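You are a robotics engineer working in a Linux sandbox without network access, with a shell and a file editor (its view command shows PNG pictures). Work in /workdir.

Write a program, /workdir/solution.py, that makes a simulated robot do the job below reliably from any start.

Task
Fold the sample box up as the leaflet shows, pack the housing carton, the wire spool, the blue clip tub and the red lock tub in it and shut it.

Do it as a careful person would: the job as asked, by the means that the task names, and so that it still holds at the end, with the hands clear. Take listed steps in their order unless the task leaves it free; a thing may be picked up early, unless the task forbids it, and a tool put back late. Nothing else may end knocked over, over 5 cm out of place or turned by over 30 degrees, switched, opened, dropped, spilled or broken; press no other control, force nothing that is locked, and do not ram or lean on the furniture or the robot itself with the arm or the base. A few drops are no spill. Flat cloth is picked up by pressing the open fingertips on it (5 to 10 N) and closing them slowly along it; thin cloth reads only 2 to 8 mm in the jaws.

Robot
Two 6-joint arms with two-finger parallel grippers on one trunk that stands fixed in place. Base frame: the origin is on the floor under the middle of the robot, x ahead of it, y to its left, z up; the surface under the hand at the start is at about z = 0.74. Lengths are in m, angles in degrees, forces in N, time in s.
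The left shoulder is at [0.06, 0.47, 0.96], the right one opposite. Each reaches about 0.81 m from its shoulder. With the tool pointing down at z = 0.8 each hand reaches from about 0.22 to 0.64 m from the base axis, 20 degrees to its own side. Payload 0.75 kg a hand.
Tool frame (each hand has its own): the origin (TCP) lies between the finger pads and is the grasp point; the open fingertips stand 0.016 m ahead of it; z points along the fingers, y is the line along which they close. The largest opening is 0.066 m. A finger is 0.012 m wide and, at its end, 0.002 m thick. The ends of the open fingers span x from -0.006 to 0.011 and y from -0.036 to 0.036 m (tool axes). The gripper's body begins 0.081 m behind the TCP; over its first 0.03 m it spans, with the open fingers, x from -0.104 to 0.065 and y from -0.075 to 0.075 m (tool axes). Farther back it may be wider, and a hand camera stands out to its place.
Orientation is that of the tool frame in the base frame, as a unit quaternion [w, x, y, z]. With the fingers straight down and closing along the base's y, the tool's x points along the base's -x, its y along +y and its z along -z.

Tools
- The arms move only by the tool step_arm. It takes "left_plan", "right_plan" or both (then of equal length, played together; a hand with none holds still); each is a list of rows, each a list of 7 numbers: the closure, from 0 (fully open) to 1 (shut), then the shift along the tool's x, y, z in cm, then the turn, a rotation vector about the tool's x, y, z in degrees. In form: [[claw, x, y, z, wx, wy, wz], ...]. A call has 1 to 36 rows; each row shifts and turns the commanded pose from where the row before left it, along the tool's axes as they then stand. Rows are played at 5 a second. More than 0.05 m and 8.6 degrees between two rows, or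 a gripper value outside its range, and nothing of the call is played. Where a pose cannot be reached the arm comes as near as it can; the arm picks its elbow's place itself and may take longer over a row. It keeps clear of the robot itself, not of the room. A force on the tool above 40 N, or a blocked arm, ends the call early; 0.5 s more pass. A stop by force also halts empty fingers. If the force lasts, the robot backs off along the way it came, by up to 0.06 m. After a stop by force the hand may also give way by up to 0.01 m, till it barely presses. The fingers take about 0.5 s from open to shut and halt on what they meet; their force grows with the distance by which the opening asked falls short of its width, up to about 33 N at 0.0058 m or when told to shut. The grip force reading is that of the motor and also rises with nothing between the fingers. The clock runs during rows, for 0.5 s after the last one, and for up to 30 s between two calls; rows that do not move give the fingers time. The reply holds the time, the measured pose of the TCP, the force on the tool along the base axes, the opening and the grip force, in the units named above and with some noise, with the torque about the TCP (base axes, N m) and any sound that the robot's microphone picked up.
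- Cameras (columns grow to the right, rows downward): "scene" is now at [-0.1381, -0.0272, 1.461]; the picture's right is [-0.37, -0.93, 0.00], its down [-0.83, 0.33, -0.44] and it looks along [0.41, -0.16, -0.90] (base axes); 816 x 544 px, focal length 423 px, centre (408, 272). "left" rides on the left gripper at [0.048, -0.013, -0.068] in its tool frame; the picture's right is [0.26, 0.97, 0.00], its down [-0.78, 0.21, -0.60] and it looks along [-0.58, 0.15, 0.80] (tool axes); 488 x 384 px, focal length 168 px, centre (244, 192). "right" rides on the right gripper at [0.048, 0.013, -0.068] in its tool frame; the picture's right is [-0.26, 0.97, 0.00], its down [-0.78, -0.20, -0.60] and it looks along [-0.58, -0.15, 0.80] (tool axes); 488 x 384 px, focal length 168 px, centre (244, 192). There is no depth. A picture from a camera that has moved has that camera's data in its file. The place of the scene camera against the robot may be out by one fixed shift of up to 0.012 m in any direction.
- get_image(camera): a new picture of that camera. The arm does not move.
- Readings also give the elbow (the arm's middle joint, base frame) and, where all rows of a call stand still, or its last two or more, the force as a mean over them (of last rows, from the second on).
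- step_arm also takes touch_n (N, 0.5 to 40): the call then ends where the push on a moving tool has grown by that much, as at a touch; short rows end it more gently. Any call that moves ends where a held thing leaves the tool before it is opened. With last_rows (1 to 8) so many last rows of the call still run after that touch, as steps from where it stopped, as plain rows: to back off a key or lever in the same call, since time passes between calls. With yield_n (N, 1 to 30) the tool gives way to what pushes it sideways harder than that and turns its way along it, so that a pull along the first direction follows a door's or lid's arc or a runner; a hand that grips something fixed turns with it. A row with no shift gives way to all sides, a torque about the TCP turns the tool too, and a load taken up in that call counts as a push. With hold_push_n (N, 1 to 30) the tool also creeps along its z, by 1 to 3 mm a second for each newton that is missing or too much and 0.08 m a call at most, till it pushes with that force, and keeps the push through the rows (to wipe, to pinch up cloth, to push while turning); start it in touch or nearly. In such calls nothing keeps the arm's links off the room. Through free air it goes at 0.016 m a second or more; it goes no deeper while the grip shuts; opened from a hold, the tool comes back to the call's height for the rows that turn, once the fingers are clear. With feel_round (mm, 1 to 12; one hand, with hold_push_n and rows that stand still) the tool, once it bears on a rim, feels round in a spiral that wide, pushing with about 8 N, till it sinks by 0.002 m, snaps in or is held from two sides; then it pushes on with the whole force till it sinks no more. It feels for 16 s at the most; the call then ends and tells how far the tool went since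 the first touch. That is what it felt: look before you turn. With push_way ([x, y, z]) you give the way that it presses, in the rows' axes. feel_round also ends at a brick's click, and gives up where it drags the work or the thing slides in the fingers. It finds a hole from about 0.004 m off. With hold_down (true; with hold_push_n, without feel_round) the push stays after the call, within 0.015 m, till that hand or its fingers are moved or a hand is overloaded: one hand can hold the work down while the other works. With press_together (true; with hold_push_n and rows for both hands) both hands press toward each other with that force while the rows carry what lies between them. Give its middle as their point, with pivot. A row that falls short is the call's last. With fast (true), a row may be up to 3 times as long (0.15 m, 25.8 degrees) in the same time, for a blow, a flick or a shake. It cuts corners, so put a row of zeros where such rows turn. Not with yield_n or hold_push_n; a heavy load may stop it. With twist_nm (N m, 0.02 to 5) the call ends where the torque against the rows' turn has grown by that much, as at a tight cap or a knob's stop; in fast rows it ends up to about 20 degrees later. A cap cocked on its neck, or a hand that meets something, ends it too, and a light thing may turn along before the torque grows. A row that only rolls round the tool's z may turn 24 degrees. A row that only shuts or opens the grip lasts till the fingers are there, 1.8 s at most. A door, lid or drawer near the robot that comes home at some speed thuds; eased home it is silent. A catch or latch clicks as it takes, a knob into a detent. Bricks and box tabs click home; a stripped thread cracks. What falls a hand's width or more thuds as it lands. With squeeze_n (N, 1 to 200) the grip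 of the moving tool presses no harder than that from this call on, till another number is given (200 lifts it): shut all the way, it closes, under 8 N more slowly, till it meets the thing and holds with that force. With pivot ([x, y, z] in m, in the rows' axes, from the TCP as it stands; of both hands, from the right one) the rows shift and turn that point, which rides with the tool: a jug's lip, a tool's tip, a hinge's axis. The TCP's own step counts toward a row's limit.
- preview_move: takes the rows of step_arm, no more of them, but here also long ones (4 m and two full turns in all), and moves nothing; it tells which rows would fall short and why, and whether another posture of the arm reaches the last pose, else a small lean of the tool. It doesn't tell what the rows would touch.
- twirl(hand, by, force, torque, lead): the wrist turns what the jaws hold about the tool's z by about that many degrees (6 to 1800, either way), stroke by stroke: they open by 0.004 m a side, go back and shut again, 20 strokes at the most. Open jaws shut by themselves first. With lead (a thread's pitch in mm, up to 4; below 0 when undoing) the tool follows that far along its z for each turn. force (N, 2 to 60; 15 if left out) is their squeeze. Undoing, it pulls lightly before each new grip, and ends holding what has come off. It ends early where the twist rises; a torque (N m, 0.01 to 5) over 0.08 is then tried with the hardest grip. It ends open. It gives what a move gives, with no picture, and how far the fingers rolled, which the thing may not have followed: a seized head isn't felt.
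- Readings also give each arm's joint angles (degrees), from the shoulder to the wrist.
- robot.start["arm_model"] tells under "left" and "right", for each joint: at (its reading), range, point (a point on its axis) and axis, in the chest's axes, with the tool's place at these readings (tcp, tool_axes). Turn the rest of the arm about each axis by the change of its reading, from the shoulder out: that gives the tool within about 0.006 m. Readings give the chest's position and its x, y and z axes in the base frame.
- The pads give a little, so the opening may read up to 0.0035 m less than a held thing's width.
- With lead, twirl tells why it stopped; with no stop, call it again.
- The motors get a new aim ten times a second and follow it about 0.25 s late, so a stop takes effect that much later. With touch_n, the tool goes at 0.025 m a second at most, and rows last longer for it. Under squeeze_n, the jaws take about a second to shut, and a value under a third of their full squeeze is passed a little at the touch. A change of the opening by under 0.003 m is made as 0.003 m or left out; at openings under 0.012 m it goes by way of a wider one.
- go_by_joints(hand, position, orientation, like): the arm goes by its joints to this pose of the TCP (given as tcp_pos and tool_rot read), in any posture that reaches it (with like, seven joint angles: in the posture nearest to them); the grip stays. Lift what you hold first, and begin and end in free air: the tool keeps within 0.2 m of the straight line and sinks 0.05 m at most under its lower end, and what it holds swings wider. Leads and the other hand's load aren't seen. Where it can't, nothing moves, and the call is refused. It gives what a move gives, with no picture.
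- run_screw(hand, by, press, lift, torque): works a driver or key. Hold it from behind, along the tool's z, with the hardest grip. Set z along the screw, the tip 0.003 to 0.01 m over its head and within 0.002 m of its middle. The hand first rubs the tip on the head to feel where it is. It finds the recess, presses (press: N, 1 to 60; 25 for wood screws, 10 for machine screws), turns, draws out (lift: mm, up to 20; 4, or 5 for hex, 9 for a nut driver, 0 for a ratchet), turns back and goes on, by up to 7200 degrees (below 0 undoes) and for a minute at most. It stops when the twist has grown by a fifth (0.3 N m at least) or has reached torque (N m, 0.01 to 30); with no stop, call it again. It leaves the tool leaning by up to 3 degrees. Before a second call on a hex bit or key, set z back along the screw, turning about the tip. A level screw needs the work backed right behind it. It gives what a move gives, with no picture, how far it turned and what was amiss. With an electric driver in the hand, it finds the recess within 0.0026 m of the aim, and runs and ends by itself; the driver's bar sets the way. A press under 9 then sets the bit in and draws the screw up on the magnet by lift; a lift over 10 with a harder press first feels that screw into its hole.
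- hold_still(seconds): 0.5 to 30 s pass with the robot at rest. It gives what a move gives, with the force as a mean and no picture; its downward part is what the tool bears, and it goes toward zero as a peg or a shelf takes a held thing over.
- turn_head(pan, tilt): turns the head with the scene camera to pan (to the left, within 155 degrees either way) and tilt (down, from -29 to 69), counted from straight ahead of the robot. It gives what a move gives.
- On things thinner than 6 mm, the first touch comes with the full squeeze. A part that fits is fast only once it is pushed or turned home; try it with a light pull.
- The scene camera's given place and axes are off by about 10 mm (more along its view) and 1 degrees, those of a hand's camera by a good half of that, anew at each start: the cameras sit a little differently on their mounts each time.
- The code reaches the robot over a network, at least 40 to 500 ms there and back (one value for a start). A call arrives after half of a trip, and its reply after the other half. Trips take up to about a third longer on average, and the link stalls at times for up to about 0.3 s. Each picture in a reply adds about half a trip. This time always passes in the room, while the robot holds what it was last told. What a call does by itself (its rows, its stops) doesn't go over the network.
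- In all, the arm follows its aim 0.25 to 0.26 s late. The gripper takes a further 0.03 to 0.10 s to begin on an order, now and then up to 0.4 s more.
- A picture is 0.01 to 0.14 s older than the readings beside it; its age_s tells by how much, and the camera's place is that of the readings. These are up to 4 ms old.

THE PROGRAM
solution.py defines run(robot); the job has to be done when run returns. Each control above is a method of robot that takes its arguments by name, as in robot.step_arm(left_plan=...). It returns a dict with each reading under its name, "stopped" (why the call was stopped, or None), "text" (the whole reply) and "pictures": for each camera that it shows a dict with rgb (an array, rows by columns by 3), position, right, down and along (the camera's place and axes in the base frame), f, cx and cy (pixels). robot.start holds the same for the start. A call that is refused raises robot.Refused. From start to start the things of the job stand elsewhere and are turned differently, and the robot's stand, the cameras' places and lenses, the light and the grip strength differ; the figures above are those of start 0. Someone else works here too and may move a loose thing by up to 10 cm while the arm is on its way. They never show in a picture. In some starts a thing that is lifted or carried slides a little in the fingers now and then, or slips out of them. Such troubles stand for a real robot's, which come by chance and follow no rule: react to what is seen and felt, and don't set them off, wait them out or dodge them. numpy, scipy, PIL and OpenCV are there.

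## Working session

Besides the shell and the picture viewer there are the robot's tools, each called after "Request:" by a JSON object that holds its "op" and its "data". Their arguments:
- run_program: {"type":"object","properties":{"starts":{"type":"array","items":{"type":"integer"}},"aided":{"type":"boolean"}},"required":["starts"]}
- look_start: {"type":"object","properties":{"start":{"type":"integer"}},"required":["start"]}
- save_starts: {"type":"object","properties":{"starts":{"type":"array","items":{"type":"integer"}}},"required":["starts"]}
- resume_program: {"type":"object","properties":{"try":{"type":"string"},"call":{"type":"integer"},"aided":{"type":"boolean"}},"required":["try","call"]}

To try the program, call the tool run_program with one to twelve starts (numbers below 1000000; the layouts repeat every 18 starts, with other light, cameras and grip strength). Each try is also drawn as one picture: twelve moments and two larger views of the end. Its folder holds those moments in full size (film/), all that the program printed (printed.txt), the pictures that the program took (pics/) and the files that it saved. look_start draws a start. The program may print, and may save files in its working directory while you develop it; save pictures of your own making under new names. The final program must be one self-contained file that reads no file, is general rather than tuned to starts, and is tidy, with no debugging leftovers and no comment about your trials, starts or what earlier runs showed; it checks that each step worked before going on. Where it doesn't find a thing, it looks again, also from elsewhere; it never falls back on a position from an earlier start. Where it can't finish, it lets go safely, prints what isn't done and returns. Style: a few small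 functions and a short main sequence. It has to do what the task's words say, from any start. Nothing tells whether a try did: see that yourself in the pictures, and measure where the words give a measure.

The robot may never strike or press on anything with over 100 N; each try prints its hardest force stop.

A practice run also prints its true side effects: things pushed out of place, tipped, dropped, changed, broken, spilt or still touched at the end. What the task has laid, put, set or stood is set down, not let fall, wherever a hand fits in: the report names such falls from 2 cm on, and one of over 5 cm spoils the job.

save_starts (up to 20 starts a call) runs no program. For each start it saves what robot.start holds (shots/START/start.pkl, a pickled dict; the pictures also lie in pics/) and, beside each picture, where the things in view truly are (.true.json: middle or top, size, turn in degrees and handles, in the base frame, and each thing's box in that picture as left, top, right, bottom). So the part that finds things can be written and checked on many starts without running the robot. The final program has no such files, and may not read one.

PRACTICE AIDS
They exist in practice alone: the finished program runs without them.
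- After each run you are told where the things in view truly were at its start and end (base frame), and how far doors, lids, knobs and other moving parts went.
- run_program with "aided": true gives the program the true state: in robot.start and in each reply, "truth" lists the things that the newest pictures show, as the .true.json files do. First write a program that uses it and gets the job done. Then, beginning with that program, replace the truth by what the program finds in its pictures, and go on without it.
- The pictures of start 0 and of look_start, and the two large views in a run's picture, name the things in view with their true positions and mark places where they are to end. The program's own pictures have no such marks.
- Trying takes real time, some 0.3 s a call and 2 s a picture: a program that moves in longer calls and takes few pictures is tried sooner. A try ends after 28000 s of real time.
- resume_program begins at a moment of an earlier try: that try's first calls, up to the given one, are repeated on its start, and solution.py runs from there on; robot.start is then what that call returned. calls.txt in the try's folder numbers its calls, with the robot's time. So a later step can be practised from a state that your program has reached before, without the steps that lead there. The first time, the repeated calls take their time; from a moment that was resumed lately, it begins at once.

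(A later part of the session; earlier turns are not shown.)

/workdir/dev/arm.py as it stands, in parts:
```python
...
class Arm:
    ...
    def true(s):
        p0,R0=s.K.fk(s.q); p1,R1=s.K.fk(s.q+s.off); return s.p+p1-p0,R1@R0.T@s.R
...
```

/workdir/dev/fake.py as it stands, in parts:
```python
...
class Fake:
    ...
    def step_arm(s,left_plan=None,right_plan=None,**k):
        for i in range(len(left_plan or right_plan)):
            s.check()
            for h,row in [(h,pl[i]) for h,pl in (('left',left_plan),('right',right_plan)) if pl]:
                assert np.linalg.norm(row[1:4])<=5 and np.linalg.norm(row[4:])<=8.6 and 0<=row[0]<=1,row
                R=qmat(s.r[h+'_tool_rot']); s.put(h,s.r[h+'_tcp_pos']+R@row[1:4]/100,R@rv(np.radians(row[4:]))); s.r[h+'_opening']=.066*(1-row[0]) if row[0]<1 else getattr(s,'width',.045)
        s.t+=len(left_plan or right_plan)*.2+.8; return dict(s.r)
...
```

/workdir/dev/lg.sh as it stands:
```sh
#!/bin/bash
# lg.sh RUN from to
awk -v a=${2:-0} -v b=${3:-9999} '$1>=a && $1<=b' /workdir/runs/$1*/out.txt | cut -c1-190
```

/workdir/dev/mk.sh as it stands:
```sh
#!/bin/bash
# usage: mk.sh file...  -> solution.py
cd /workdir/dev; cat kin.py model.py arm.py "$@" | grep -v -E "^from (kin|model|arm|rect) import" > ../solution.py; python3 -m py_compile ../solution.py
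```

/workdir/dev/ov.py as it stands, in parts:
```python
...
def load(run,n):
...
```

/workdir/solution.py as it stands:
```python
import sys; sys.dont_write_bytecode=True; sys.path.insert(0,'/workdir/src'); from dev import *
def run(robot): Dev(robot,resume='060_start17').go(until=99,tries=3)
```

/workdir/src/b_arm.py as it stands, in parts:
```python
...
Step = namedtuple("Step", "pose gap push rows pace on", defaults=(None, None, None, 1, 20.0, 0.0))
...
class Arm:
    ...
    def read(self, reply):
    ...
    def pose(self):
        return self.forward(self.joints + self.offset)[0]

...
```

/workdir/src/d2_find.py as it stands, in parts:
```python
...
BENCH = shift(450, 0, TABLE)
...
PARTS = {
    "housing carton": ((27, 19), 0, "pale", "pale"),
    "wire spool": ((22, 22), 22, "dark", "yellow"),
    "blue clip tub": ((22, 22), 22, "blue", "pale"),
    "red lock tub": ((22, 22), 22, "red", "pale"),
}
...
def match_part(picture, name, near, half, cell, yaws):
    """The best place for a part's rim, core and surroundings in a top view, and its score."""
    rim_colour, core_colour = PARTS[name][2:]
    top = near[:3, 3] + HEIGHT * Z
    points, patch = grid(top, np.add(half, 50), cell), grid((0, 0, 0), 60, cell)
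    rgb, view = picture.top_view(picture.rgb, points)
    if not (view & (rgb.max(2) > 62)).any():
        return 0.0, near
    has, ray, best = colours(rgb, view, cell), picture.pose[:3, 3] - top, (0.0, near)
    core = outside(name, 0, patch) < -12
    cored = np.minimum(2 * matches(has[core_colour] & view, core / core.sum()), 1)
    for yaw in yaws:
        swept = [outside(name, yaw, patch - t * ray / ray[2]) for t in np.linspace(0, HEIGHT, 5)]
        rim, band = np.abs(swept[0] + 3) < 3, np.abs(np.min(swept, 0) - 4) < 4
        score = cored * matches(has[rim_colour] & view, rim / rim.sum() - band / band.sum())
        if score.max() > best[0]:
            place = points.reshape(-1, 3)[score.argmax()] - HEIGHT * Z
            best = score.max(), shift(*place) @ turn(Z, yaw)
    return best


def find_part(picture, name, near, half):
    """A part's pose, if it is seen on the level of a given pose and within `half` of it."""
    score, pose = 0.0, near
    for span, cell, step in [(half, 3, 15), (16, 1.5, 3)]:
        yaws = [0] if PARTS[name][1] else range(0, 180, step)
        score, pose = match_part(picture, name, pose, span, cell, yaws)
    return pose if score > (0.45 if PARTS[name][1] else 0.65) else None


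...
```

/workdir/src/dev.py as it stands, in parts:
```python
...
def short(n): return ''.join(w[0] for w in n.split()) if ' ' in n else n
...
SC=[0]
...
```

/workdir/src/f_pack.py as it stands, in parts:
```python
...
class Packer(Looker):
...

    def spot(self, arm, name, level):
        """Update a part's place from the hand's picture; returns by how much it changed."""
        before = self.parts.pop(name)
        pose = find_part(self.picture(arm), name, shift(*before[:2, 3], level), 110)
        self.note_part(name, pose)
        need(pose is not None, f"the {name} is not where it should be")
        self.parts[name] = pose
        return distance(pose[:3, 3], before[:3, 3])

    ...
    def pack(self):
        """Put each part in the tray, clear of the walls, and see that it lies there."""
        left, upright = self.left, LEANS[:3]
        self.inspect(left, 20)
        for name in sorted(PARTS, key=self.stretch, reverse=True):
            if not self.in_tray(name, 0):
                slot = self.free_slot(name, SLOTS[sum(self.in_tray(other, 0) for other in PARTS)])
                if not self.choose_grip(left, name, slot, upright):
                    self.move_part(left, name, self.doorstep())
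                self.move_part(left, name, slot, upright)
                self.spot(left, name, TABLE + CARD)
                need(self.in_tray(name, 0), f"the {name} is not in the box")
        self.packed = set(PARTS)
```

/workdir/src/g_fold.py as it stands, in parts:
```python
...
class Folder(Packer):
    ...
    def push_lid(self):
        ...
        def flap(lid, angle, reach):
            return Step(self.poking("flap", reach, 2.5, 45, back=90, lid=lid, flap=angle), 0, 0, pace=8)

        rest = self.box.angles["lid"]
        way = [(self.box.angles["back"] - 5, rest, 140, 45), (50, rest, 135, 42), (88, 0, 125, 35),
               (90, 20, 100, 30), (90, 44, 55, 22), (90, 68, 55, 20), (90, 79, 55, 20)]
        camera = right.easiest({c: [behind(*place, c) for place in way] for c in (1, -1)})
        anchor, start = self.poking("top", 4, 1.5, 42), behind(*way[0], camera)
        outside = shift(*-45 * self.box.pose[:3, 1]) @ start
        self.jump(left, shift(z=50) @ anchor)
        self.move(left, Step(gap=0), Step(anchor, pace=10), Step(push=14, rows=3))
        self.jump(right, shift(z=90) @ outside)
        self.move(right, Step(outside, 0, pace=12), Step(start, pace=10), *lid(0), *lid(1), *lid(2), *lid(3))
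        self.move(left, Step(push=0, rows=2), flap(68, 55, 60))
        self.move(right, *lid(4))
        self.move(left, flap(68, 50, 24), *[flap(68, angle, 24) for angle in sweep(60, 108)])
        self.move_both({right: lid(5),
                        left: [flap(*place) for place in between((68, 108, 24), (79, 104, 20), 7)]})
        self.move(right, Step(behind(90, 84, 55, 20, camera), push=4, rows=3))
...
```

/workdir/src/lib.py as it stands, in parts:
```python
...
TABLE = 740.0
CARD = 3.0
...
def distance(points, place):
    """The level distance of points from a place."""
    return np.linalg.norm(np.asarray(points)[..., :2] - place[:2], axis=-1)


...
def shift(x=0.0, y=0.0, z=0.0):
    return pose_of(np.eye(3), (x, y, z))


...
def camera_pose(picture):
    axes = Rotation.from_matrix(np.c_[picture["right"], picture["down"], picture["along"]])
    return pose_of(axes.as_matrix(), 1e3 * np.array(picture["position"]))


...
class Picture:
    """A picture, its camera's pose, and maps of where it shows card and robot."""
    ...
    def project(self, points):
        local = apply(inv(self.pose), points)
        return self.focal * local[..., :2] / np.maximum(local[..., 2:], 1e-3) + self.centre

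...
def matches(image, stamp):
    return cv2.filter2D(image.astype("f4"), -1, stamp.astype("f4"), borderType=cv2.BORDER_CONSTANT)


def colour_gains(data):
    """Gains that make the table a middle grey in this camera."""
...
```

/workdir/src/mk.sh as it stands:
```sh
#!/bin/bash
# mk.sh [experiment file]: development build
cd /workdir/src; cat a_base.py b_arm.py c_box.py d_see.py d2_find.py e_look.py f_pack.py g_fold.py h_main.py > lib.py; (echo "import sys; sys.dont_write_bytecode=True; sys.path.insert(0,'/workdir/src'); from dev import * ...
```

View /workdir/runs/061_start17/film.png

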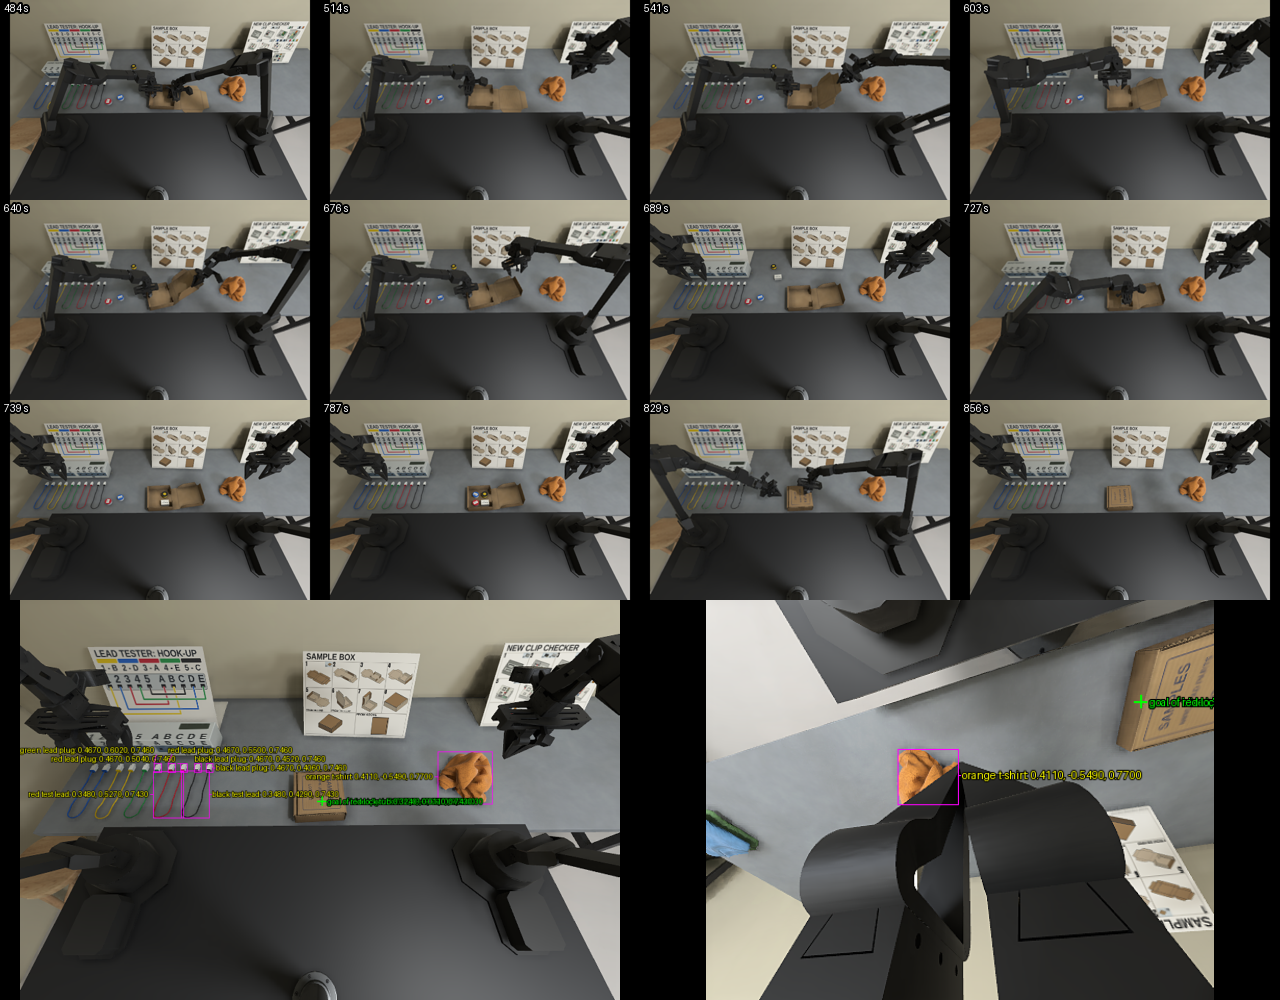

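```bash
cd /workdir/src; python3 - <<'E'
def sub(f,a,b,n=1):
    s=open(f).read(); assert s.count(a)>=1,(f,a); open(f,'w').write(s.replace(a,b) if n==0 else s.replace(a,b,n))
sub('d2_find.py','''    cored = np.minimum(2 * matches(has[core_colour] & view, core / core.sum()), 1)
''','''    cored = np.minimum(2 * matches(has[core_colour] & view, core / core.sum()), 1)
    cored *= 1 - 0.2 * np.minimum(distance(points, top) / 100, 1)
''')
sub('f_pack.py','def spot(self, arm, name, level):','def spot(self, arm, name, level, within=110):')
sub('f_pack.py','shift(*before[:2, 3], level), 110)','shift(*before[:2, 3], level), within)')
sub('f_pack.py','self.spot(left, name, TABLE + CARD)','self.spot(left, name, TABLE + CARD, 12)')
sub('g_fold.py','Step(anchor, pace=10), Step(push=14, rows=3))','Step(anchor, pace=10), Step(push=-3 * outward - 14 * Z, rows=3))')
sub('g_fold.py','''        outside = shift(*-45 * self.box.pose[:3, 1]) @ start
''','''        outward = self.box.pose[:3, 1]
        outside = shift(*-45 * outward) @ start
''')
E
bash mk.sh; cd ../dev; cat > t_s2.py <<'E'
from ov import *
for n in range(18):
    S=pickle.load(open(f'/workdir/shots/{n}/start.pkl','rb')); d=S['pictures']['scene']; P=Picture(d,camera_pose(d),colour_gains(d))
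    T=json.load(open(f'/workdir/shots/{n}/pics/000_scene.true.json')); T={t['name']:t for t in (T if isinstance(T,list) else T['things'])}; o=[]
    for k in PARTS:
        p=find_part(P,k,BENCH,(240,480)); a=SC[-1]; keep=P.rgb.copy()
        u,v=P.project(np.array(T[k]['centre'])*1e3).round().astype(int) if p is None else P.project(p[:3,3]+11*Z).round().astype(int)
        m=np.zeros(P.rgb.shape[:2],'u1'); cv2.circle(m,(int(u),int(v)),20,1,-1); P.rgb=cv2.inpaint(P.rgb.clip(0,255).astype('u1'),m,3,cv2.INPAINT_TELEA).astype('f4')
        find_part(P,k,BENCH,(240,480)); o.append(f"{short(k)} {a:.2f}/{SC[-1]:.2f}"); P.rgb=keep
    print(n,*o,sep=' | ')
E
python3 t_s2.py; cd ../src; bash mk.sh
```

```text
0 | hc 0.98/0.55 | ws 0.81/0.00 | bct 0.77/0.00 | rlt 0.81/0.09
1 | hc 0.93/0.64 | ws 0.50/0.00 | bct 0.65/0.00 | rlt 0.63/0.11
2 | hc 0.97/0.56 | ws 0.66/0.00 | bct 0.77/0.00 | rlt 0.73/0.11
3 | hc 0.97/0.70 | ws 0.46/0.00 | bct 0.74/0.00 | rlt 0.69/0.11
4 | hc 0.97/0.05 | ws 0.84/0.00 | bct 0.75/0.00 | rlt 0.87/0.13
5 | hc 0.96/0.57 | ws 0.71/0.00 | bct 0.82/0.00 | rlt 0.78/0.11
6 | hc 0.95/0.71 | ws 0.75/0.00 | bct 0.77/0.00 | rlt 0.87/0.11
7 | hc 0.95/0.56 | ws 0.53/0.00 | bct 0.76/0.00 | rlt 0.79/0.10
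8 | hc 0.96/0.78 | ws 0.61/0.01 | bct 0.55/0.00 | rlt 0.75/0.25
9 | hc 0.97/0.00 | ws 0.73/0.00 | bct 0.80/0.00 | rlt 0.77/0.11
10 | hc 0.94/0.70 | ws 0.81/0.00 | bct 0.83/0.00 | rlt 0.86/0.12
11 | hc 0.62/0.62 | ws 0.55/0.00 | bct 0.76/0.00 | rlt 0.80/0.12
12 | hc 0.95/0.62 | ws 0.85/0.01 | bct 0.90/0.02 | rlt 0.92/0.12
13 | hc 0.95/0.66 | ws 0.71/0.00 | bct 0.77/0.00 | rlt 0.90/0.12
14 | hc 0.92/0.28 | ws 0.58/0.00 | bct 0.79/0.00 | rlt 0.83/0.10
15 | hc 0.94/0.84 | ws 0.63/0.03 | bct 0.81/0.00 | rlt 0.81/0.12
16 | hc 1.00/0.72 | ws 0.49/0.01 | bct 0.58/0.00 | rlt 0.56/0.10
17 | hc 0.98/0.70 | ws 0.65/0.00 | bct 0.88/0.00 | rlt 0.87/0.12
```

```bash
cd /workdir/src; sed -i 's|cored \*= 1 - 0.2 \* np.minimum(distance(points, top) / 100, 1)|cored *= 1 - 0.1 * distance(points, top) / max(110, np.max(half))|; s|(0.45 if PARTS\[name\]\[1\] else 0.65)|(0.35 if PARTS[name][1] else 0.78)|' d2_find.py; bash mk.sh; cd ../dev; python3 t_s.py | cut -c1-22 | paste -s; cat ../solution.py
```

```text
0 | hc 0.98 5,-8 | ws 	1 | hc 0.93 12,12 | ws	2 | hc 0.97 32,6 | ws 	3 | hc 0.97 17,-9 | ws	4 | hc 0.97 16,6 | ws 	5 | hc 0.96 4,-6 | ws 	6 | hc 0.96 2,-3 | ws 	7 | hc 0.96 12,-19 | w	8 | hc 0.96 26,19 | ws	9 | hc 0.97 12,9 | ws 	10 | hc 0.94 22,16 | w	11 | hc 0.63 -- | ws 0	12 | hc 0.96 1,2 | ws 	13 | hc 0.96 24,-12 | 	14 | hc 0.92 -22,5 | w	15 | hc 0.94 0,6 | ws 	16 | hc 1.00 0,-7 | ws	17 | hc 0.98 12,18 | w
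import sys; sys.dont_write_bytecode=True; sys.path.insert(0,'/workdir/src'); from dev import *
```

Request:
{"op": "run_program", "data": {"starts": [11,2,0,4], "aided": true}}

```text
start 11: the program ran to its end; ended at 373 s after 162 calls; force stops 0; side effects: sample box right side is still touched; picture: runs/062_start11/film.png
truly, at the start (base frame, m): sample box middle [0.38, -0.273, 0.741], turned 149.0 degrees; housing carton middle [0.543, 0.16, 0.751], turned 7.0 degrees; sample box inside top [0.379, -0.275, 0.743], turned 149.0 degrees; wire spool middle [0.308, 0.141, 0.751], turned -15.0 degrees; blue clip tub middle [0.362, 0.002, 0.751], turned 57.0 degrees; red lock tub middle [0.276, -0.046, 0.751], turned -47.0 degrees; sample box right front ear middle [0.34, -0.125, 0.741], turned to -0.0 degrees (shut 90.0, open 0.0); sample box right side middle [0.285, -0.217, 0.741], turned to 0.0 degrees (shut 90.0, open 0.0); sample box front wall middle [0.434, -0.183, 0.741], turned to -0.0 degrees (shut 90.0, open 0.0); sample box inner wall middle [0.461, -0.137, 0.741], turned to 0.0 degrees (shut 90.0, open 0.0); sample box wall top middle [0.448, -0.16, 0.741], turned to -0.0 degrees (shut 90.0, open 0.0); black lead plug middle [0.417, 0.256, 0.746], turned -90.0 degrees; sample box back wall middle [0.327, -0.364, 0.741], turned to -0.0 degrees (shut 90.0, open 0.0); sample box right back ear middle [0.232, -0.308, 0.741], turned to 0.0 degrees (shut 90.0, open 0.0); sample box left side middle [0.475, -0.329, 0.741], turned to 0.0 degrees (shut 90.0, open 0.0); black test lead middle [0.298, 0.279, 0.743]
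truly, at the end (base frame, m): sample box middle [0.403, -0.147, 0.741], turned -177.0 degrees; housing carton middle [0.543, 0.16, 0.751], turned 7.0 degrees; sample box inside top [0.403, -0.148, 0.743], turned -177.0 degrees; wire spool middle [0.461, 0.169, 0.751], turned 3.0 degrees; blue clip tub middle [0.527, 0.027, 0.751], turned 71.0 degrees; red lock tub middle [0.498, 0.098, 0.751], turned -21.0 degrees; sample box right side middle [0.304, -0.152, 0.762], turned to 58.0 degrees (shut 90.0, open 0.0); sample box right back ear middle [0.31, -0.256, 0.761], turned to 0.5 degrees (shut 90.0, open 0.0); sample box back wall middle [0.409, -0.252, 0.741], turned to 0.0 degrees (shut 90.0, open 0.0); sample box right front ear middle [0.299, -0.044, 0.762], turned to 0.5 degrees (shut 90.0, open 0.0); sample box right lid wing middle [0.314, -0.36, 0.742], turned to 1.4 degrees (shut 90.0, open 0.0); sample box front wall middle [0.398, -0.041, 0.742], turned to 0.4 degrees (shut 90.0, open 0.0); sample box lid middle [0.414, -0.352, 0.742], turned to -0.0 degrees (shut 90.0, open 0.0); sample box left side middle [0.494, -0.142, 0.765], turned to 79.2 degrees (shut 90.0, open 0.0); sample box wall top middle [0.396, -0.015, 0.742], turned to 0.0 degrees (shut 90.0, open 0.0); sample box left back ear middle [0.5, -0.246, 0.764], turned to -1.3 degrees (shut 90.0, open 0.0)
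truly, parts that move: sample box right front ear turns from 90 (shut) to 0 (open) degrees: -0 at the start, -0 to 0.5 on the way, 0.5 at the end; sample box right side turns from 90 (shut) to 0 (open) degrees: 0 at the start, 0 to 68.4 on the way, 58 at the end; sample box front wall turns from 90 (shut) to 0 (open) degrees: -0 at the start, -0 to 0.9 on the way, 0.4 at the end; sample box inner wall turns from 90 (shut) to 0 (open) degrees: 0 at the start, 0 to 0 on the way, -0 at the end; sample box wall top turns from 90 (shut) to 0 (open) degrees: -0 at the start, -0.1 to -0 on the way, 0 at the end; sample box back wall turns from 90 (shut) to 0 (open) degrees: -0 at the start, -2.2 to 3.1 on the way, 0 at the end; sample box right back ear turns from 90 (shut) to 0 (open) degrees: 0 at the start, 0 to 0.5 on the way, 0.5 at the end; sample box left side turns from 90 (shut) to 0 (open) degrees: 0 at the start, 0 to 135.7 on the way, 79.2 at the end
39 fold up the far side : the hand missed the wire spool
105 fold up the far side : the right hand lost the card
162 fold up the near side : the right hand lost the card
failed 3 enough

start 2: the program ran to its end; ended at 420 s after 170 calls; force stops 0; side effects: sample box right side is still touched; picture: runs/062_start2/film.png
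truly, at the start (base frame, m): sample box middle [0.5, -0.327, 0.741], turned 139.0 degrees; housing carton middle [0.476, 0.084, 0.751], turned -108.0 degrees; sample box inside top [0.499, -0.328, 0.743], turned 139.0 degrees; wire spool middle [0.47, -0.047, 0.751], turned 18.0 degrees; blue clip tub middle [0.369, 0.044, 0.751], turned -155.0 degrees; red lock tub middle [0.601, -0.091, 0.751], turned 124.0 degrees; sample box right back ear middle [0.348, -0.334, 0.741], turned to 0.0 degrees (shut 90.0, open 0.0); black test lead middle [0.448, 0.229, 0.743]; sample box right side middle [0.417, -0.255, 0.741], turned to 0.0 degrees (shut 90.0, open 0.0); sample box back wall middle [0.431, -0.406, 0.741], turned to -0.0 degrees (shut 90.0, open 0.0); sample box right lid wing middle [0.288, -0.419, 0.741], turned to 0.0 degrees (shut 90.0, open 0.0); sample box right front ear middle [0.487, -0.174, 0.741], turned to -0.0 degrees (shut 90.0, open 0.0); sample box lid middle [0.366, -0.482, 0.741], turned to -0.0 degrees (shut 90.0, open 0.0); black lead plug middle [0.567, 0.206, 0.746], turned -90.0 degrees; sample box front wall middle [0.569, -0.247, 0.741], turned to -0.0 degrees (shut 90.0, open 0.0); sample box left back ear middle [0.515, -0.478, 0.741], turned to 0.0 degrees (shut 90.0, open 0.0)
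truly, at the end (base frame, m): sample box middle [0.424, -0.163, 0.742], turned 179.0 degrees; housing carton middle [0.531, 0.086, 0.751], turned -38.0 degrees; sample box inside top [0.424, -0.165, 0.743], turned 179.0 degrees; wire spool middle [0.586, 0.143, 0.751], turned 37.0 degrees; blue clip tub middle [0.509, 0.16, 0.751], turned -135.0 degrees; red lock tub middle [0.607, 0.07, 0.751], turned 169.0 degrees; sample box right side middle [0.322, -0.162, 0.76], turned to 48.4 degrees (shut 90.0, open 0.0); sample box right back ear middle [0.321, -0.266, 0.76], turned to 0.5 degrees (shut 90.0, open 0.0); sample box back wall middle [0.422, -0.269, 0.742], turned to 0.0 degrees (shut 90.0, open 0.0); sample box right front ear middle [0.324, -0.054, 0.76], turned to 0.1 degrees (shut 90.0, open 0.0); sample box right lid wing middle [0.32, -0.37, 0.742], turned to 0.2 degrees (shut 90.0, open 0.0); sample box front wall middle [0.426, -0.058, 0.742], turned to 0.1 degrees (shut 90.0, open 0.0); sample box lid middle [0.421, -0.369, 0.742], turned to -0.0 degrees (shut 90.0, open 0.0); sample box left side middle [0.515, -0.165, 0.765], turned to 79.9 degrees (shut 90.0, open 0.0); sample box wall top middle [0.427, -0.031, 0.742], turned to -0.0 degrees (shut 90.0, open 0.0); sample box left back ear middle [0.514, -0.27, 0.764], turned to -1.2 degrees (shut 90.0, open 0.0)
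truly, parts that move: sample box right back ear turns from 90 (shut) to 0 (open) degrees: 0 at the start, 0 to 0.6 on the way, 0.5 at the end; sample box right side turns from 90 (shut) to 0 (open) degrees: 0 at the start, 0 to 59 on the way, 48.4 at the end; sample box back wall turns from 90 (shut) to 0 (open) degrees: -0 at the start, -0.1 to 0.3 on the way, 0 at the end; sample box right lid wing turns from 90 (shut) to 0 (open) degrees: 0 at the start, 0 to 0.2 on the way, 0.2 at the end; sample box right front ear turns from 90 (shut) to 0 (open) degrees: -0 at the start, -0 to 0.2 on the way, 0.1 at the end; sample box lid turns from 90 (shut) to 0 (open) degrees: -0 at the start, -0.3 to 0.1 on the way, -0 at the end; sample box front wall turns from 90 (shut) to 0 (open) degrees: -0 at the start, -0 to 0.5 on the way, 0.1 at the end; sample box left back ear turns from 90 (shut) to 0 (open) degrees: 0 at the start, -2 to 0.2 on the way, -1.2 at the end
129 fold up the near side : the right hand lost the card
141 fold up the near side : the right hand lost the card
170 fold up the near side : the right hand lost the card
failed 3 enough

start 0: the program ran to its end; ended at 256 s after 135 calls; force stops 0; side effects: sample box left side is still touched; picture: runs/062_start0/film.png
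truly, at the start (base frame, m): sample box middle [0.339, -0.216, 0.741], turned -167.0 degrees; housing carton middle [0.286, 0.046, 0.751], turned -101.0 degrees; sample box inside top [0.34, -0.218, 0.743], turned -167.0 degrees; wire spool middle [0.492, 0.062, 0.751], turned -16.0 degrees; blue clip tub middle [0.525, -0.127, 0.751], turned 113.0 degrees; red lock tub middle [0.368, 0.114, 0.751], turned 20.0 degrees; sample box inner wall middle [0.304, -0.062, 0.741], turned to 0.0 degrees (shut 90.0, open 0.0); sample box wall top middle [0.31, -0.088, 0.741], turned to -0.0 degrees (shut 90.0, open 0.0); sample box left front ear middle [0.423, -0.087, 0.741], turned to -0.0 degrees (shut 90.0, open 0.0); sample box front wall middle [0.316, -0.114, 0.741], turned to -0.0 degrees (shut 90.0, open 0.0); black test lead middle [0.348, 0.229, 0.743]; black lead plug middle [0.467, 0.206, 0.746], turned -90.0 degrees; sample box right side middle [0.232, -0.241, 0.741], turned to 0.0 degrees (shut 90.0, open 0.0); sample box right front ear middle [0.208, -0.136, 0.741], turned to -0.0 degrees (shut 90.0, open 0.0); sample box left side middle [0.447, -0.192, 0.741], turned to 0.0 degrees (shut 90.0, open 0.0); sample box back wall middle [0.363, -0.319, 0.741], turned to -0.0 degrees (shut 90.0, open 0.0)
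truly, at the end (base frame, m): sample box middle [0.328, -0.215, 0.742], turned -179.0 degrees; housing carton middle [0.552, 0.115, 0.751], turned -36.0 degrees; sample box inside top [0.328, -0.216, 0.743], turned -179.0 degrees; wire spool middle [0.518, 0.055, 0.751], turned -15.0 degrees; blue clip tub middle [0.548, -0.006, 0.751], turned 121.0 degrees; red lock tub middle [0.482, 0.145, 0.751], turned 32.0 degrees; sample box left side middle [0.424, -0.212, 0.763], turned to 66.1 degrees (shut 90.0, open 0.0); sample box left back ear middle [0.426, -0.317, 0.763], turned to 0.5 degrees (shut 90.0, open 0.0); sample box back wall middle [0.331, -0.32, 0.742], turned to 0.0 degrees (shut 90.0, open 0.0); sample box left front ear middle [0.422, -0.105, 0.763], turned to 0.4 degrees (shut 90.0, open 0.0); sample box left lid wing middle [0.433, -0.421, 0.742], turned to 1.1 degrees (shut 90.0, open 0.0); sample box lid middle [0.333, -0.42, 0.742], turned to 0.0 degrees (shut 90.0, open 0.0); sample box front wall middle [0.326, -0.109, 0.742], turned to 0.1 degrees (shut 90.0, open 0.0); sample box wall top middle [0.325, -0.082, 0.742], turned to 0.1 degrees (shut 90.0, open 0.0); sample box right side middle [0.218, -0.217, 0.742], turned to 0.5 degrees (shut 90.0, open 0.0); sample box right back ear middle [0.221, -0.322, 0.742], turned to 0.2 degrees (shut 90.0, open 0.0)
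truly, parts that move: sample box inner wall turns from 90 (shut) to 0 (open) degrees: 0 at the start, 0 to 0 on the way, 0 at the end; sample box wall top turns from 90 (shut) to 0 (open) degrees: -0 at the start, -0 to 0.1 on the way, 0.1 at the end; sample box left front ear turns from 90 (shut) to 0 (open) degrees: -0 at the start, -0 to 0.5 on the way, 0.4 at the end; sample box front wall turns from 90 (shut) to 0 (open) degrees: -0 at the start, -0 to 0.8 on the way, 0.1 at the end; sample box right side turns from 90 (shut) to 0 (open) degrees: 0 at the start, 0 to 0.5 on the way, 0.5 at the end; sample box right front ear turns from 90 (shut) to 0 (open) degrees: -0 at the start, -0 to 0.6 on the way, 0.6 at the end; sample box left side turns from 90 (shut) to 0 (open) degrees: 0 at the start, 0 to 66.1 on the way, 66.1 at the end; sample box back wall turns from 90 (shut) to 0 (open) degrees: -0 at the start, -1.4 to 3.1 on the way, 0 at the end
99 fold up the far side : the right hand lost the card
117 fold up the far side : the right hand lost the card
135 fold up the far side : the right hand lost the card
failed 2 enough

start 4: the program ran to its end; ended at 320 s after 145 calls; force stops 0; side effects: sample box right side is still touched; picture: runs/062_start4/film.png
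truly, at the start (base frame, m): sample box middle [0.421, -0.126, 0.741], turned 159.0 degrees; housing carton middle [0.322, 0.191, 0.751], turned 9.0 degrees; sample box inside top [0.42, -0.128, 0.743], turned 159.0 degrees; wire spool middle [0.37, 0.294, 0.751], turned -61.0 degrees; blue clip tub middle [0.543, 0.116, 0.751], turned 141.0 degrees; red lock tub middle [0.508, 0.218, 0.751], turned 77.0 degrees; sample box right side middle [0.318, -0.086, 0.741], turned to 0.0 degrees (shut 90.0, open 0.0); sample box right front ear middle [0.358, 0.014, 0.741], turned to -0.0 degrees (shut 90.0, open 0.0); sample box front wall middle [0.459, -0.028, 0.741], turned to -0.0 degrees (shut 90.0, open 0.0); sample box right back ear middle [0.28, -0.184, 0.741], turned to 0.0 degrees (shut 90.0, open 0.0); sample box wall top middle [0.469, -0.003, 0.741], turned to -0.0 degrees (shut 90.0, open 0.0); sample box back wall middle [0.383, -0.224, 0.741], turned to -0.0 degrees (shut 90.0, open 0.0); sample box inner wall middle [0.479, 0.021, 0.741], turned to 0.0 degrees (shut 90.0, open 0.0); sample box left side middle [0.524, -0.167, 0.741], turned to 0.0 degrees (shut 90.0, open 0.0); sample box left front ear middle [0.563, -0.067, 0.741], turned to -0.0 degrees (shut 90.0, open 0.0); sample box right lid wing middle [0.252, -0.284, 0.741], turned to 0.0 degrees (shut 90.0, open 0.0)
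truly, at the end (base frame, m): sample box middle [0.416, -0.088, 0.742], turned 179.0 degrees; housing carton middle [0.316, 0.257, 0.751], turned -40.0 degrees; sample box inside top [0.416, -0.089, 0.743], turned 179.0 degrees; wire spool middle [0.37, 0.294, 0.751], turned -61.0 degrees; blue clip tub middle [0.485, 0.154, 0.751], turned 139.0 degrees; red lock tub middle [0.508, 0.218, 0.751], turned 77.0 degrees; sample box right side middle [0.314, -0.086, 0.76], turned to 47.7 degrees (shut 90.0, open 0.0); sample box right back ear middle [0.312, -0.19, 0.76], turned to 0.2 degrees (shut 90.0, open 0.0); sample box back wall middle [0.414, -0.193, 0.742], turned to 0.0 degrees (shut 90.0, open 0.0); sample box right front ear middle [0.316, 0.022, 0.76], turned to 0.2 degrees (shut 90.0, open 0.0); sample box right lid wing middle [0.312, -0.294, 0.743], turned to 0.5 degrees (shut 90.0, open 0.0); sample box front wall middle [0.418, 0.018, 0.742], turned to 0.1 degrees (shut 90.0, open 0.0); sample box lid middle [0.412, -0.293, 0.742], turned to -0.0 degrees (shut 90.0, open 0.0); sample box left side middle [0.507, -0.089, 0.765], turned to 79.3 degrees (shut 90.0, open 0.0); sample box wall top middle [0.418, 0.045, 0.742], turned to -0.1 degrees (shut 90.0, open 0.0); sample box left back ear middle [0.506, -0.194, 0.764], turned to -1.0 degrees (shut 90.0, open 0.0)
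truly, parts that move: sample box right side turns from 90 (shut) to 0 (open) degrees: 0 at the start, 0 to 59.7 on the way, 47.7 at the end; sample box right front ear turns from 90 (shut) to 0 (open) degrees: -0 at the start, -0 to 0.3 on the way, 0.2 at the end; sample box front wall turns from 90 (shut) to 0 (open) degrees: -0 at the start, -0 to 0.6 on the way, 0.1 at the end; sample box right back ear turns from 90 (shut) to 0 (open) degrees: 0 at the start, 0 to 0.2 on the way, 0.2 at the end; sample box wall top turns from 90 (shut) to 0 (open) degrees: -0 at the start, -0.1 to -0 on the way, -0.1 at the end; sample box back wall turns from 90 (shut) to 0 (open) degrees: -0 at the start, -0.1 to 0.4 on the way, 0 at the end; sample box inner wall turns from 90 (shut) to 0 (open) degrees: 0 at the start, -0.1 to 0 on the way, -0.1 at the end; sample box left side turns from 90 (shut) to 0 (open) degrees: 0 at the start, 0 to 135 on the way, 79.3 at the end
104 fold up the near side : the right hand lost the card
116 fold up the near side : the right hand lost the card
145 fold up the near side : the right hand lost the card
failed 3 enough
```

```bash
cd /workdir; bash dev/lg.sh 062_start4 60 118 | grep -v "let_go"; echo; bash dev/lg.sh 062_start0 85 100
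```

```text
60 flip r 104,-55,13 e -5,-4,-1 r 2,3,-3 g45/9 F22 fs=37 @=422,-127,-24
61 flip r 123,-53,51 e -1,-1,-1 g62/0 F18 fs=14 @=418,-124,-24
62 fit r s0.86 -1.5,1.8,0.2 -0.0,0.0,-0.1
63 flip r 112,-56,0 e 1,-2,-0 g55/0 F26 
64 flip r 106,-56,0 e 1,-2,-0 g46/8 F24 @=422,-126,-24
65 flip r 105,-56,6 e -1,-3,-0 g45/6 F19 fs=29
66 flip r 104,-56,11 e -5,-5,-1 r 2,3,-3 g43/8 F23 fs=43 @=421,-121,-27
67 flip r 101,-56,16 e -4,-4,-0 r 2,4,-3 g42/10 F30 fs=59 @=420,-121,-27
68 flip r 118,-52,51 e -0,-1,-1 g58/0 F17 fs=28 @=421,-121,-27
69 fit r s0.90 -2.6,1.3,0.1 0.0,-0.0,0.3
70 flip r 110,-54,0 e 0,-0,0 g56/0 F28 
71 flip r 103,-54,0 e -3,-0,0 g41/8 F27 @=424,-122,-27
72 flip r 102,-55,6 e -2,-2,0 g36/7 F20 fs=46 @=423,-122,-27
73 flip r 100,-56,9 e -4,-4,-0 r 2,3,-3 g35/8 F23 fs=62 @=422,-119,-29
74 flip r 92,-55,10 e -10,-3,-4 r 2,4,-3 g22/0 F27 fs=100 @=421,-119,-29
75 flip r 106,-56,50 e -1,-2,-1 g38/0 F17 fs=52 @=421,-118,-28
76 fit r s0.58 -2.9,2.3,-0.3 0.0,-0.0,-0.3
77 take_wal r 86,-54,18 e -1,-0,-2 g3/9 F18 fs=86 @=420,-115,-29(2, 1)
79 roll r 73,-54,11 e -2,-3,-2 g3/8 F8 fs=135 ffe=-1 @=417,-116,-29
80 roll r 88,-52,16 e -1,-1,-2 g3/8 F19 fs=80 @=419,-118,-29
81 carry r 87,-53,16 e -2,-1,-2 g3/8 F26 @=399,-86,-1
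82 release r 97,-53,73 e -3,-1,-4 g60/0 F10 
83 fit r s0.87 -2.1,1.7,0.4 -0.1,0.1,-0.3
83 ===== 3 fold up the near side 184
85 fit scene s0.84 -2.3,5.3,2.9 -0.3,-0.2,-1.2
87 fold_sid r -115,-39,44 e -0,-1,-1 g66/0 F6 
88 fit r s0.92 -2.1,1.8,-0.9 -0.1,0.2,-0.4
89 flip r -115,-44,-0 e -1,-2,0 g56/0 F32 
90 flip r -111,-44,-0 e 1,-2,0 g48/10 F25 @=397,-86,-1
91 flip r -111,-44,3 e 0,-1,0 g48/10 F24 ns=7
92 flip r -111,-44,5 e 0,-1,0 g47/10 F27 ns=14
93 flip r -110,-44,8 e 0,-2,0 g47/10 F31 ns=21
94 flip r -108,-44,13 e -1,-1,0 g45/10 F28 ns=32
95 flip r -119,-45,48 e -0,-1,-3 g60/0 F15 ns=12 @=399,-86,-2
96 fit r s0.91 -2.2,1.0,-0.7 0.0,0.2,0.3
97 flip r -115,-46,-0 e -1,-2,0 g57/0 F26 
98 flip r -110,-46,-0 e 0,-2,0 g47/7 F21 @=395,-87,-2
99 flip r -109,-45,6 e 1,-2,0 g46/8 F24 ns=27
100 flip r -106,-45,12 e 1,-2,0 r -1,-2,1 g45/6 F34 ns=42
101 flip r -103,-44,18 e 1,-1,1 r -1,-2,1 g44/6 F31 ns=60 @=396,-86,-1
102 flip r -117,-43,49 e 0,0,-2 g60/0 F15 ns=28 @=395,-86,-1
103 fit r s0.92 -1.8,1.1,-0.7 0.1,0.2,-0.5
104 take_wal r -113,-44,25 e 1,-0,1 g7/11 F6 ns=48 @=414,-88,-2
104 TROUBLE the right hand lost the card holds<take_wall<fold_side<<lambda>
104 LET GO
105 release r -136,-45,82 e -2,-1,-0 g60/0 F7 ns=29 @=419,-88,-2
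108 fit scene s0.85 -1.8,5.1,3.0 -0.2,-0.3,-1.0
110 fit r s0.95 -2.0,2.0,0.8 -0.1,0.1,-0.3
112 fit scene s0.84 -1.9,5.3,2.9 -0.3,-0.2,-1.2
114 fold_sid r -114,-39,54 e 0,-2,-0 g66/0 F6 
115 fit r s0.91 -2.1,1.7,-0.9 -0.1,0.1,-0.3
116 take_wal r -112,-45,26 e 1,-0,2 g6/16 F7 ns=51 @=438,-89,-3
116 TROUBLE the right hand lost the card holds<take_wall<fold_side<<lambda>
116 LET GO
117 release r -138,-46,80 e 0,-1,-2 g60/0 F8 ns=29 @=447,-89,-3

85 flip r 77,-47,50 e -0,-1,-2 g59/0 F15 fs=25 @=378,-209,10(122, 56)
86 fit r s0.45 -43.9,7.7,0.0 0.0,0.0,0.7 fs=8/25
87 flip r 118,-48,-1 e 2,-1,-1 g56/0 F20 fs=11 back=3 @=333,-212,8(16, 11)
88 flip r 114,-49,-1 e 0,-0,-1 g48/5 F23 @=335,-210,8(14, 10)
89 flip r 107,-47,4 e -6,-1,-1 g35/0 F13 @=336,-210,7(12, 8)
90 flip r 118,-47,51 e -0,-0,-0 g51/0 F15 fs=19 back=0 @=333,-210,7
91 fit r s0.92 -2.4,3.3,0.9 0.2,0.1,0.9
92 flip r 111,-50,-1 e 0,-0,-1 g56/0 F22 
93 flip r 105,-49,-1 e -1,0,-1 g44/9 F22 @=338,-210,7
94 flip r 103,-50,5 e -2,-1,0 g43/6 F17 fs=34 @=337,-210,7
95 flip r 102,-50,11 e -4,-2,0 r 1,0,-2 g41/8 F16 fs=50 @=335,-210,6
96 flip r 98,-50,16 e -3,-1,1 r 2,2,-2 g40/7 F26 fs=66 @=335,-209,6
97 flip r 115,-49,51 e -0,0,-1 g57/0 F14 fs=31
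98 fit r s0.88 -2.8,3.3,1.0 0.2,0.2,0.6
99 take_wal r 96,-51,20 e -3,-1,-4 g6/5 F19 fs=61 @=327,-209,5(0, 1)
99 TROUBLE the right hand lost the card holds<take_wall<fold_side<<lambda>
99 LET GO
100 release r 126,-52,80 e -2,-2,-2 g60/0 F8 fs=32 @=314,-210,5
```

```bash
cd /workdir; for r in 055_start17 049_start4 049_start17 062_start11 062_start2 062_start0; do echo $r; grep -h "take_wal\| roll r\|grasp.* g[23]/" runs/$r/out.txt | head -9 | cut -c1-150; done; diff <(sed -n '/def flip/,/def fold_side/p' runs/055_start17/lib_copy.txt) <(sed -n '/def flip/,/def fold_side/p' src/lib.py)
```

```text
055_start17
166 grasp r -87,-120,22 e -0,-4,-3 g2/32 F6 ns=87 @=336,-27,-0
168 roll r -65,-49,26 e 1,4,1 g2/33 F3 nbe=146 front=-3 inner=2 @=334,-29,-0(4, 0)
169 roll r -49,-85,25 e 3,-1,-1 g2/33 F17 nbe=84 front=-1 @=334,-29,-0(2, 0)
175 grasp r 89,-120,21 e -3,-2,-3 g2/33 F5 fs=87 inner=0 @=331,-28,-1
177 roll r 69,-54,24 e -3,3,-1 g2/33 F11 fbe=145 @=332,-28,-1(2, 0)
178 roll r 54,-87,23 e -4,1,-3 g2/33 F18 fbe=84 @=332,-28,-1
189 grasp r -86,-37,22 e 2,-3,-3 g2/33 F6 ns=87 @=333,-28,-1
049_start4
73 take_wal r 87,-55,18 e -1,-1,-3 g2/33 F12 fs=80 @=420,-120,-27
75 roll r 73,-54,12 e -1,-2,-1 g2/33 F9 fs=136 ffe=-2 fbe=-2 @=418,-121,-27
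76 roll r 88,-53,17 e -1,0,-0 g2/33 F19 fs=80 @=419,-120,-27
104 take_wal r -94,-43,26 e 4,3,6 g2/34 F4 ns=78 @=398,-86,-1
106 roll r -67,-42,19 e 2,1,1 g2/32 F15 ns=136 nfe=-3 nbe=-3 @=391,-88,-1
107 roll r -93,-43,27 e 1,0,1 g2/32 F12 ns=80 nfe=-1 nbe=-1
141 grasp l 88,110,20 e -2,1,-4 g2/33 F5 fs=87 ffe=1 @=340,-33,-0
150 grasp l -88,115,22 e 0,3,-2 g2/33 F7 ns=87
049_start17
72 take_wal r 92,-62,18 e -2,0,-3 g4/6 F24 fs=71 @=347,-85,10(0, 1)
74 roll r 75,-59,11 e -1,-1,-1 g4/4 F7 fs=131 @=350,-87,9
75 roll r 88,-60,16 e -1,-1,-2 g2/32 F21 fs=79 @=352,-87,10
103 take_wal r -92,-49,27 e 4,2,7 g2/33 F5 ns=78 @=389,-73,1
105 roll r -65,-50,19 e 2,-1,-0 g2/33 F13 ns=136 nfe=-2 nbe=-2 @=383,-75,1
106 roll r -90,-50,28 e 1,-1,1 g2/33 F13 ns=80
140 grasp l 89,108,21 e -1,1,-3 g2/33 F9 fs=87
149 grasp l -86,109,21 e 1,3,-3 g2/33 F8 ns=87 nfe=0
166 grasp r -87,-118,22 e 0,-2,-2 g2/33 F4 ns=86 nbe=0
062_start11
105 take_wal r 104,-64,23 e -3,1,2 g6/15 F9 fs=65 @=371,-271,-34
105 TROUBLE the right hand lost the card holds<take_wall<fold_side<<lambda>
123 take_wal r 97,-65,20 e -3,-0,0 g3/21 F11 fs=76 @=372,-265,-35
125 roll r 74,-63,14 e -2,-1,0 g2/21 F9 fs=136 ffe=-2 fbe=-2 @=377,-270,-36
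126 roll r 94,-64,21 e 1,-1,1 g2/21 F11 fs=80 @=377,-271,-35
162 take_wal r -103,-48,26 e 2,1,4 g6/15 F5 ns=58 @=403,-147,3
162 TROUBLE the right hand lost the card holds<take_wall<fold_side<<lambda>
062_start2
102 take_wal r 97,-46,23 e -2,0,-1 g2/33 F18 fs=73 @=508,-317,-49
104 roll r 71,-46,17 e -2,-1,0 g2/32 F10 fs=136 ffe=-2 fbe=-2 @=510,-320,-50
105 roll r 94,-46,25 e 0,1,1 g2/34 F16 fs=80 @=510,-320,-49
129 take_wal r -103,-41,24 e 1,2,1 g6/15 F5 ns=51 @=418,-165,-1
129 TROUBLE the right hand lost the card holds<take_wall<fold_side<<lambda>
141 take_wal r -104,-43,24 e 1,0,1 g7/13 F7 ns=50 @=443,-166,-2
141 TROUBLE the right hand lost the card holds<take_wall<fold_side<<lambda>
162 grasp r 95,-47,21 e -2,-0,-3 g2/33 F9 fs=87 @=444,-166,-1
170 take_wal r -104,-42,24 e -0,0,1 g7/12 F8 ns=48 @=424,-163,-1
062_start0
99 take_wal r 96,-51,20 e -3,-1,-4 g6/5 F19 fs=61 @=327,-209,5(0, 1)
99 TROUBLE the right hand lost the card holds<take_wall<fold_side<<lambda>
117 take_wal r 96,-51,21 e -2,0,-1 g5/7 F16 fs=65 @=331,-212,3
117 TROUBLE the right hand lost the card holds<take_wall<fold_side<<lambda>
135 take_wal r 95,-51,21 e -2,-0,-1 g5/6 F15 fs=66 @=328,-215,1
135 TROUBLE the right hand lost the card holds<take_wall<fold_side<<lambda>
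26c26
<         self.see(arm, **{name: [sprung(rest + lean + 3)]})
---
>         self.see(arm, maybe(name, sprung(rest + lean + 3)))
```

```bash
cd /workdir/src; cat > /tmp/x.py <<'E'
def run(robot):
    s=Dev(robot,resume='062_start4'); left,right=s.arms
    def go(tag,cl,**k):
        r=s.robot.step_arm(right_plan=[[c,0,0,0,0,0,0] for c in cl],**k)
        print(tag,f"t{r['time']:.1f} g{1e3*r['right_opening']:.1f}/{r['right_grasp_force']:.0f}",s.truth.angles['near side'],fm(s.truth.pose[:2,3]),r['stopped'])
    go('same',[1]*5)
    go('200',[1]*3,squeeze_n=200)
    go('.97',[.97]*3)
    go('1',[1]*3)
    go('.97,1',[.97,1,1])
    go('30',[1]*3,squeeze_n=30)
    go('200',[1]*3,squeeze_n=200)
    go('.85',[.85]*2)
    go('1',[1]*3)
E
bash mk.sh /tmp/x.py
```

```text
(no output)
```

Request:
{"op": "resume_program", "data": {"try": "062_start4", "call": 104, "aided": true}}

```text
start 4: the program ran to its end; ended at 268 s after 9 calls; force stops 0; side effects: sample box right side is still touched; picture: runs/063_start4/film.png
truly, at the start (base frame, m): sample box middle [0.421, -0.126, 0.741], turned 159.0 degrees; housing carton middle [0.322, 0.191, 0.751], turned 9.0 degrees; sample box inside top [0.42, -0.128, 0.743], turned 159.0 degrees; wire spool middle [0.37, 0.294, 0.751], turned -61.0 degrees; blue clip tub middle [0.543, 0.116, 0.751], turned 141.0 degrees; red lock tub middle [0.508, 0.218, 0.751], turned 77.0 degrees; sample box right side middle [0.318, -0.086, 0.741], turned to 0.0 degrees (shut 90.0, open 0.0); sample box right front ear middle [0.358, 0.014, 0.741], turned to -0.0 degrees (shut 90.0, open 0.0); sample box front wall middle [0.459, -0.028, 0.741], turned to -0.0 degrees (shut 90.0, open 0.0); sample box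 right back ear middle [0.28, -0.184, 0.741], turned to 0.0 degrees (shut 90.0, open 0.0); sample box wall top middle [0.469, -0.003, 0.741], turned to -0.0 degrees (shut 90.0, open 0.0); sample box back wall middle [0.383, -0.224, 0.741], turned to -0.0 degrees (shut 90.0, open 0.0); sample box inner wall middle [0.479, 0.021, 0.741], turned to 0.0 degrees (shut 90.0, open 0.0); sample box left side middle [0.524, -0.167, 0.741], turned to 0.0 degrees (shut 90.0, open 0.0); sample box left front ear middle [0.563, -0.067, 0.741], turned to -0.0 degrees (shut 90.0, open 0.0); sample box right lid wing middle [0.252, -0.284, 0.741], turned to 0.0 degrees (shut 90.0, open 0.0)
truly, at the end (base frame, m): sample box middle [0.409, -0.085, 0.741], turned 178.0 degrees; housing carton middle [0.316, 0.257, 0.751], turned -40.0 degrees; sample box inside top [0.409, -0.087, 0.743], turned 178.0 degrees; wire spool middle [0.37, 0.294, 0.751], turned -61.0 degrees; blue clip tub middle [0.543, 0.116, 0.751], turned 141.0 degrees; red lock tub middle [0.508, 0.218, 0.751], turned 77.0 degrees; sample box right side middle [0.313, -0.081, 0.763], turned to 66.0 degrees (shut 90.0, open 0.0); sample box right back ear middle [0.308, -0.185, 0.763], turned to 0.2 degrees (shut 90.0, open 0.0); sample box back wall middle [0.404, -0.19, 0.741], turned to 0.0 degrees (shut 90.0, open 0.0); sample box right front ear middle [0.317, 0.027, 0.763], turned to 0.2 degrees (shut 90.0, open 0.0); sample box right lid wing middle [0.3, -0.289, 0.742], turned to 0.2 degrees (shut 90.0, open 0.0); sample box front wall middle [0.413, 0.02, 0.742], turned to 0.3 degrees (shut 90.0, open 0.0); sample box lid middle [0.4, -0.29, 0.742], turned to -0.0 degrees (shut 90.0, open 0.0); sample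 box left side middle [0.5, -0.089, 0.765], turned to 79.0 degrees (shut 90.0, open 0.0); sample box left back ear middle [0.496, -0.193, 0.764], turned to -1.0 degrees (shut 90.0, open 0.0); sample box wall top middle [0.414, 0.047, 0.742], turned to -0.0 degrees (shut 90.0, open 0.0)
truly, parts that move: sample box right side turns from 90 (shut) to 0 (open) degrees: 0 at the start, 0 to 66 on the way, 66 at the end; sample box right front ear turns from 90 (shut) to 0 (open) degrees: -0 at the start, -0 to 0.3 on the way, 0.2 at the end; sample box front wall turns from 90 (shut) to 0 (open) degrees: -0 at the start, -0 to 0.6 on the way, 0.3 at the end; sample box right back ear turns from 90 (shut) to 0 (open) degrees: 0 at the start, 0 to 0.2 on the way, 0.2 at the end; sample box wall top turns from 90 (shut) to 0 (open) degrees: -0 at the start, -0 to -0 on the way, -0 at the end; sample box back wall turns from 90 (shut) to 0 (open) degrees: -0 at the start, -0 to 0.6 on the way, 0 at the end; sample box inner wall turns from 90 (shut) to 0 (open) degrees: 0 at the start, 0 to 0 on the way, 0 at the end; sample box left side turns from 90 (shut) to 0 (open) degrees: 0 at the start, 0 to 135 on the way, 79 at the end
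same t237.5 g7.2/11 48.1 414,-87 None
200 t238.8 g7.2/11 48.1 414,-87 None
.97 t245.0 g7.2/11 48.1 415,-86 None
1 t251.2 g6.8/10 48.1 416,-86 None
.97,1 t262.1 g6.8/11 48.1 416,-86 None
30 t263.4 g6.8/11 48.1 416,-86 None
200 t264.8 g6.8/11 48.1 416,-85 None
.85 t266.0 g10.3/1 36.4 421,-86 None
1 t267.9 g3.0/33 65.9 409,-85 None
```

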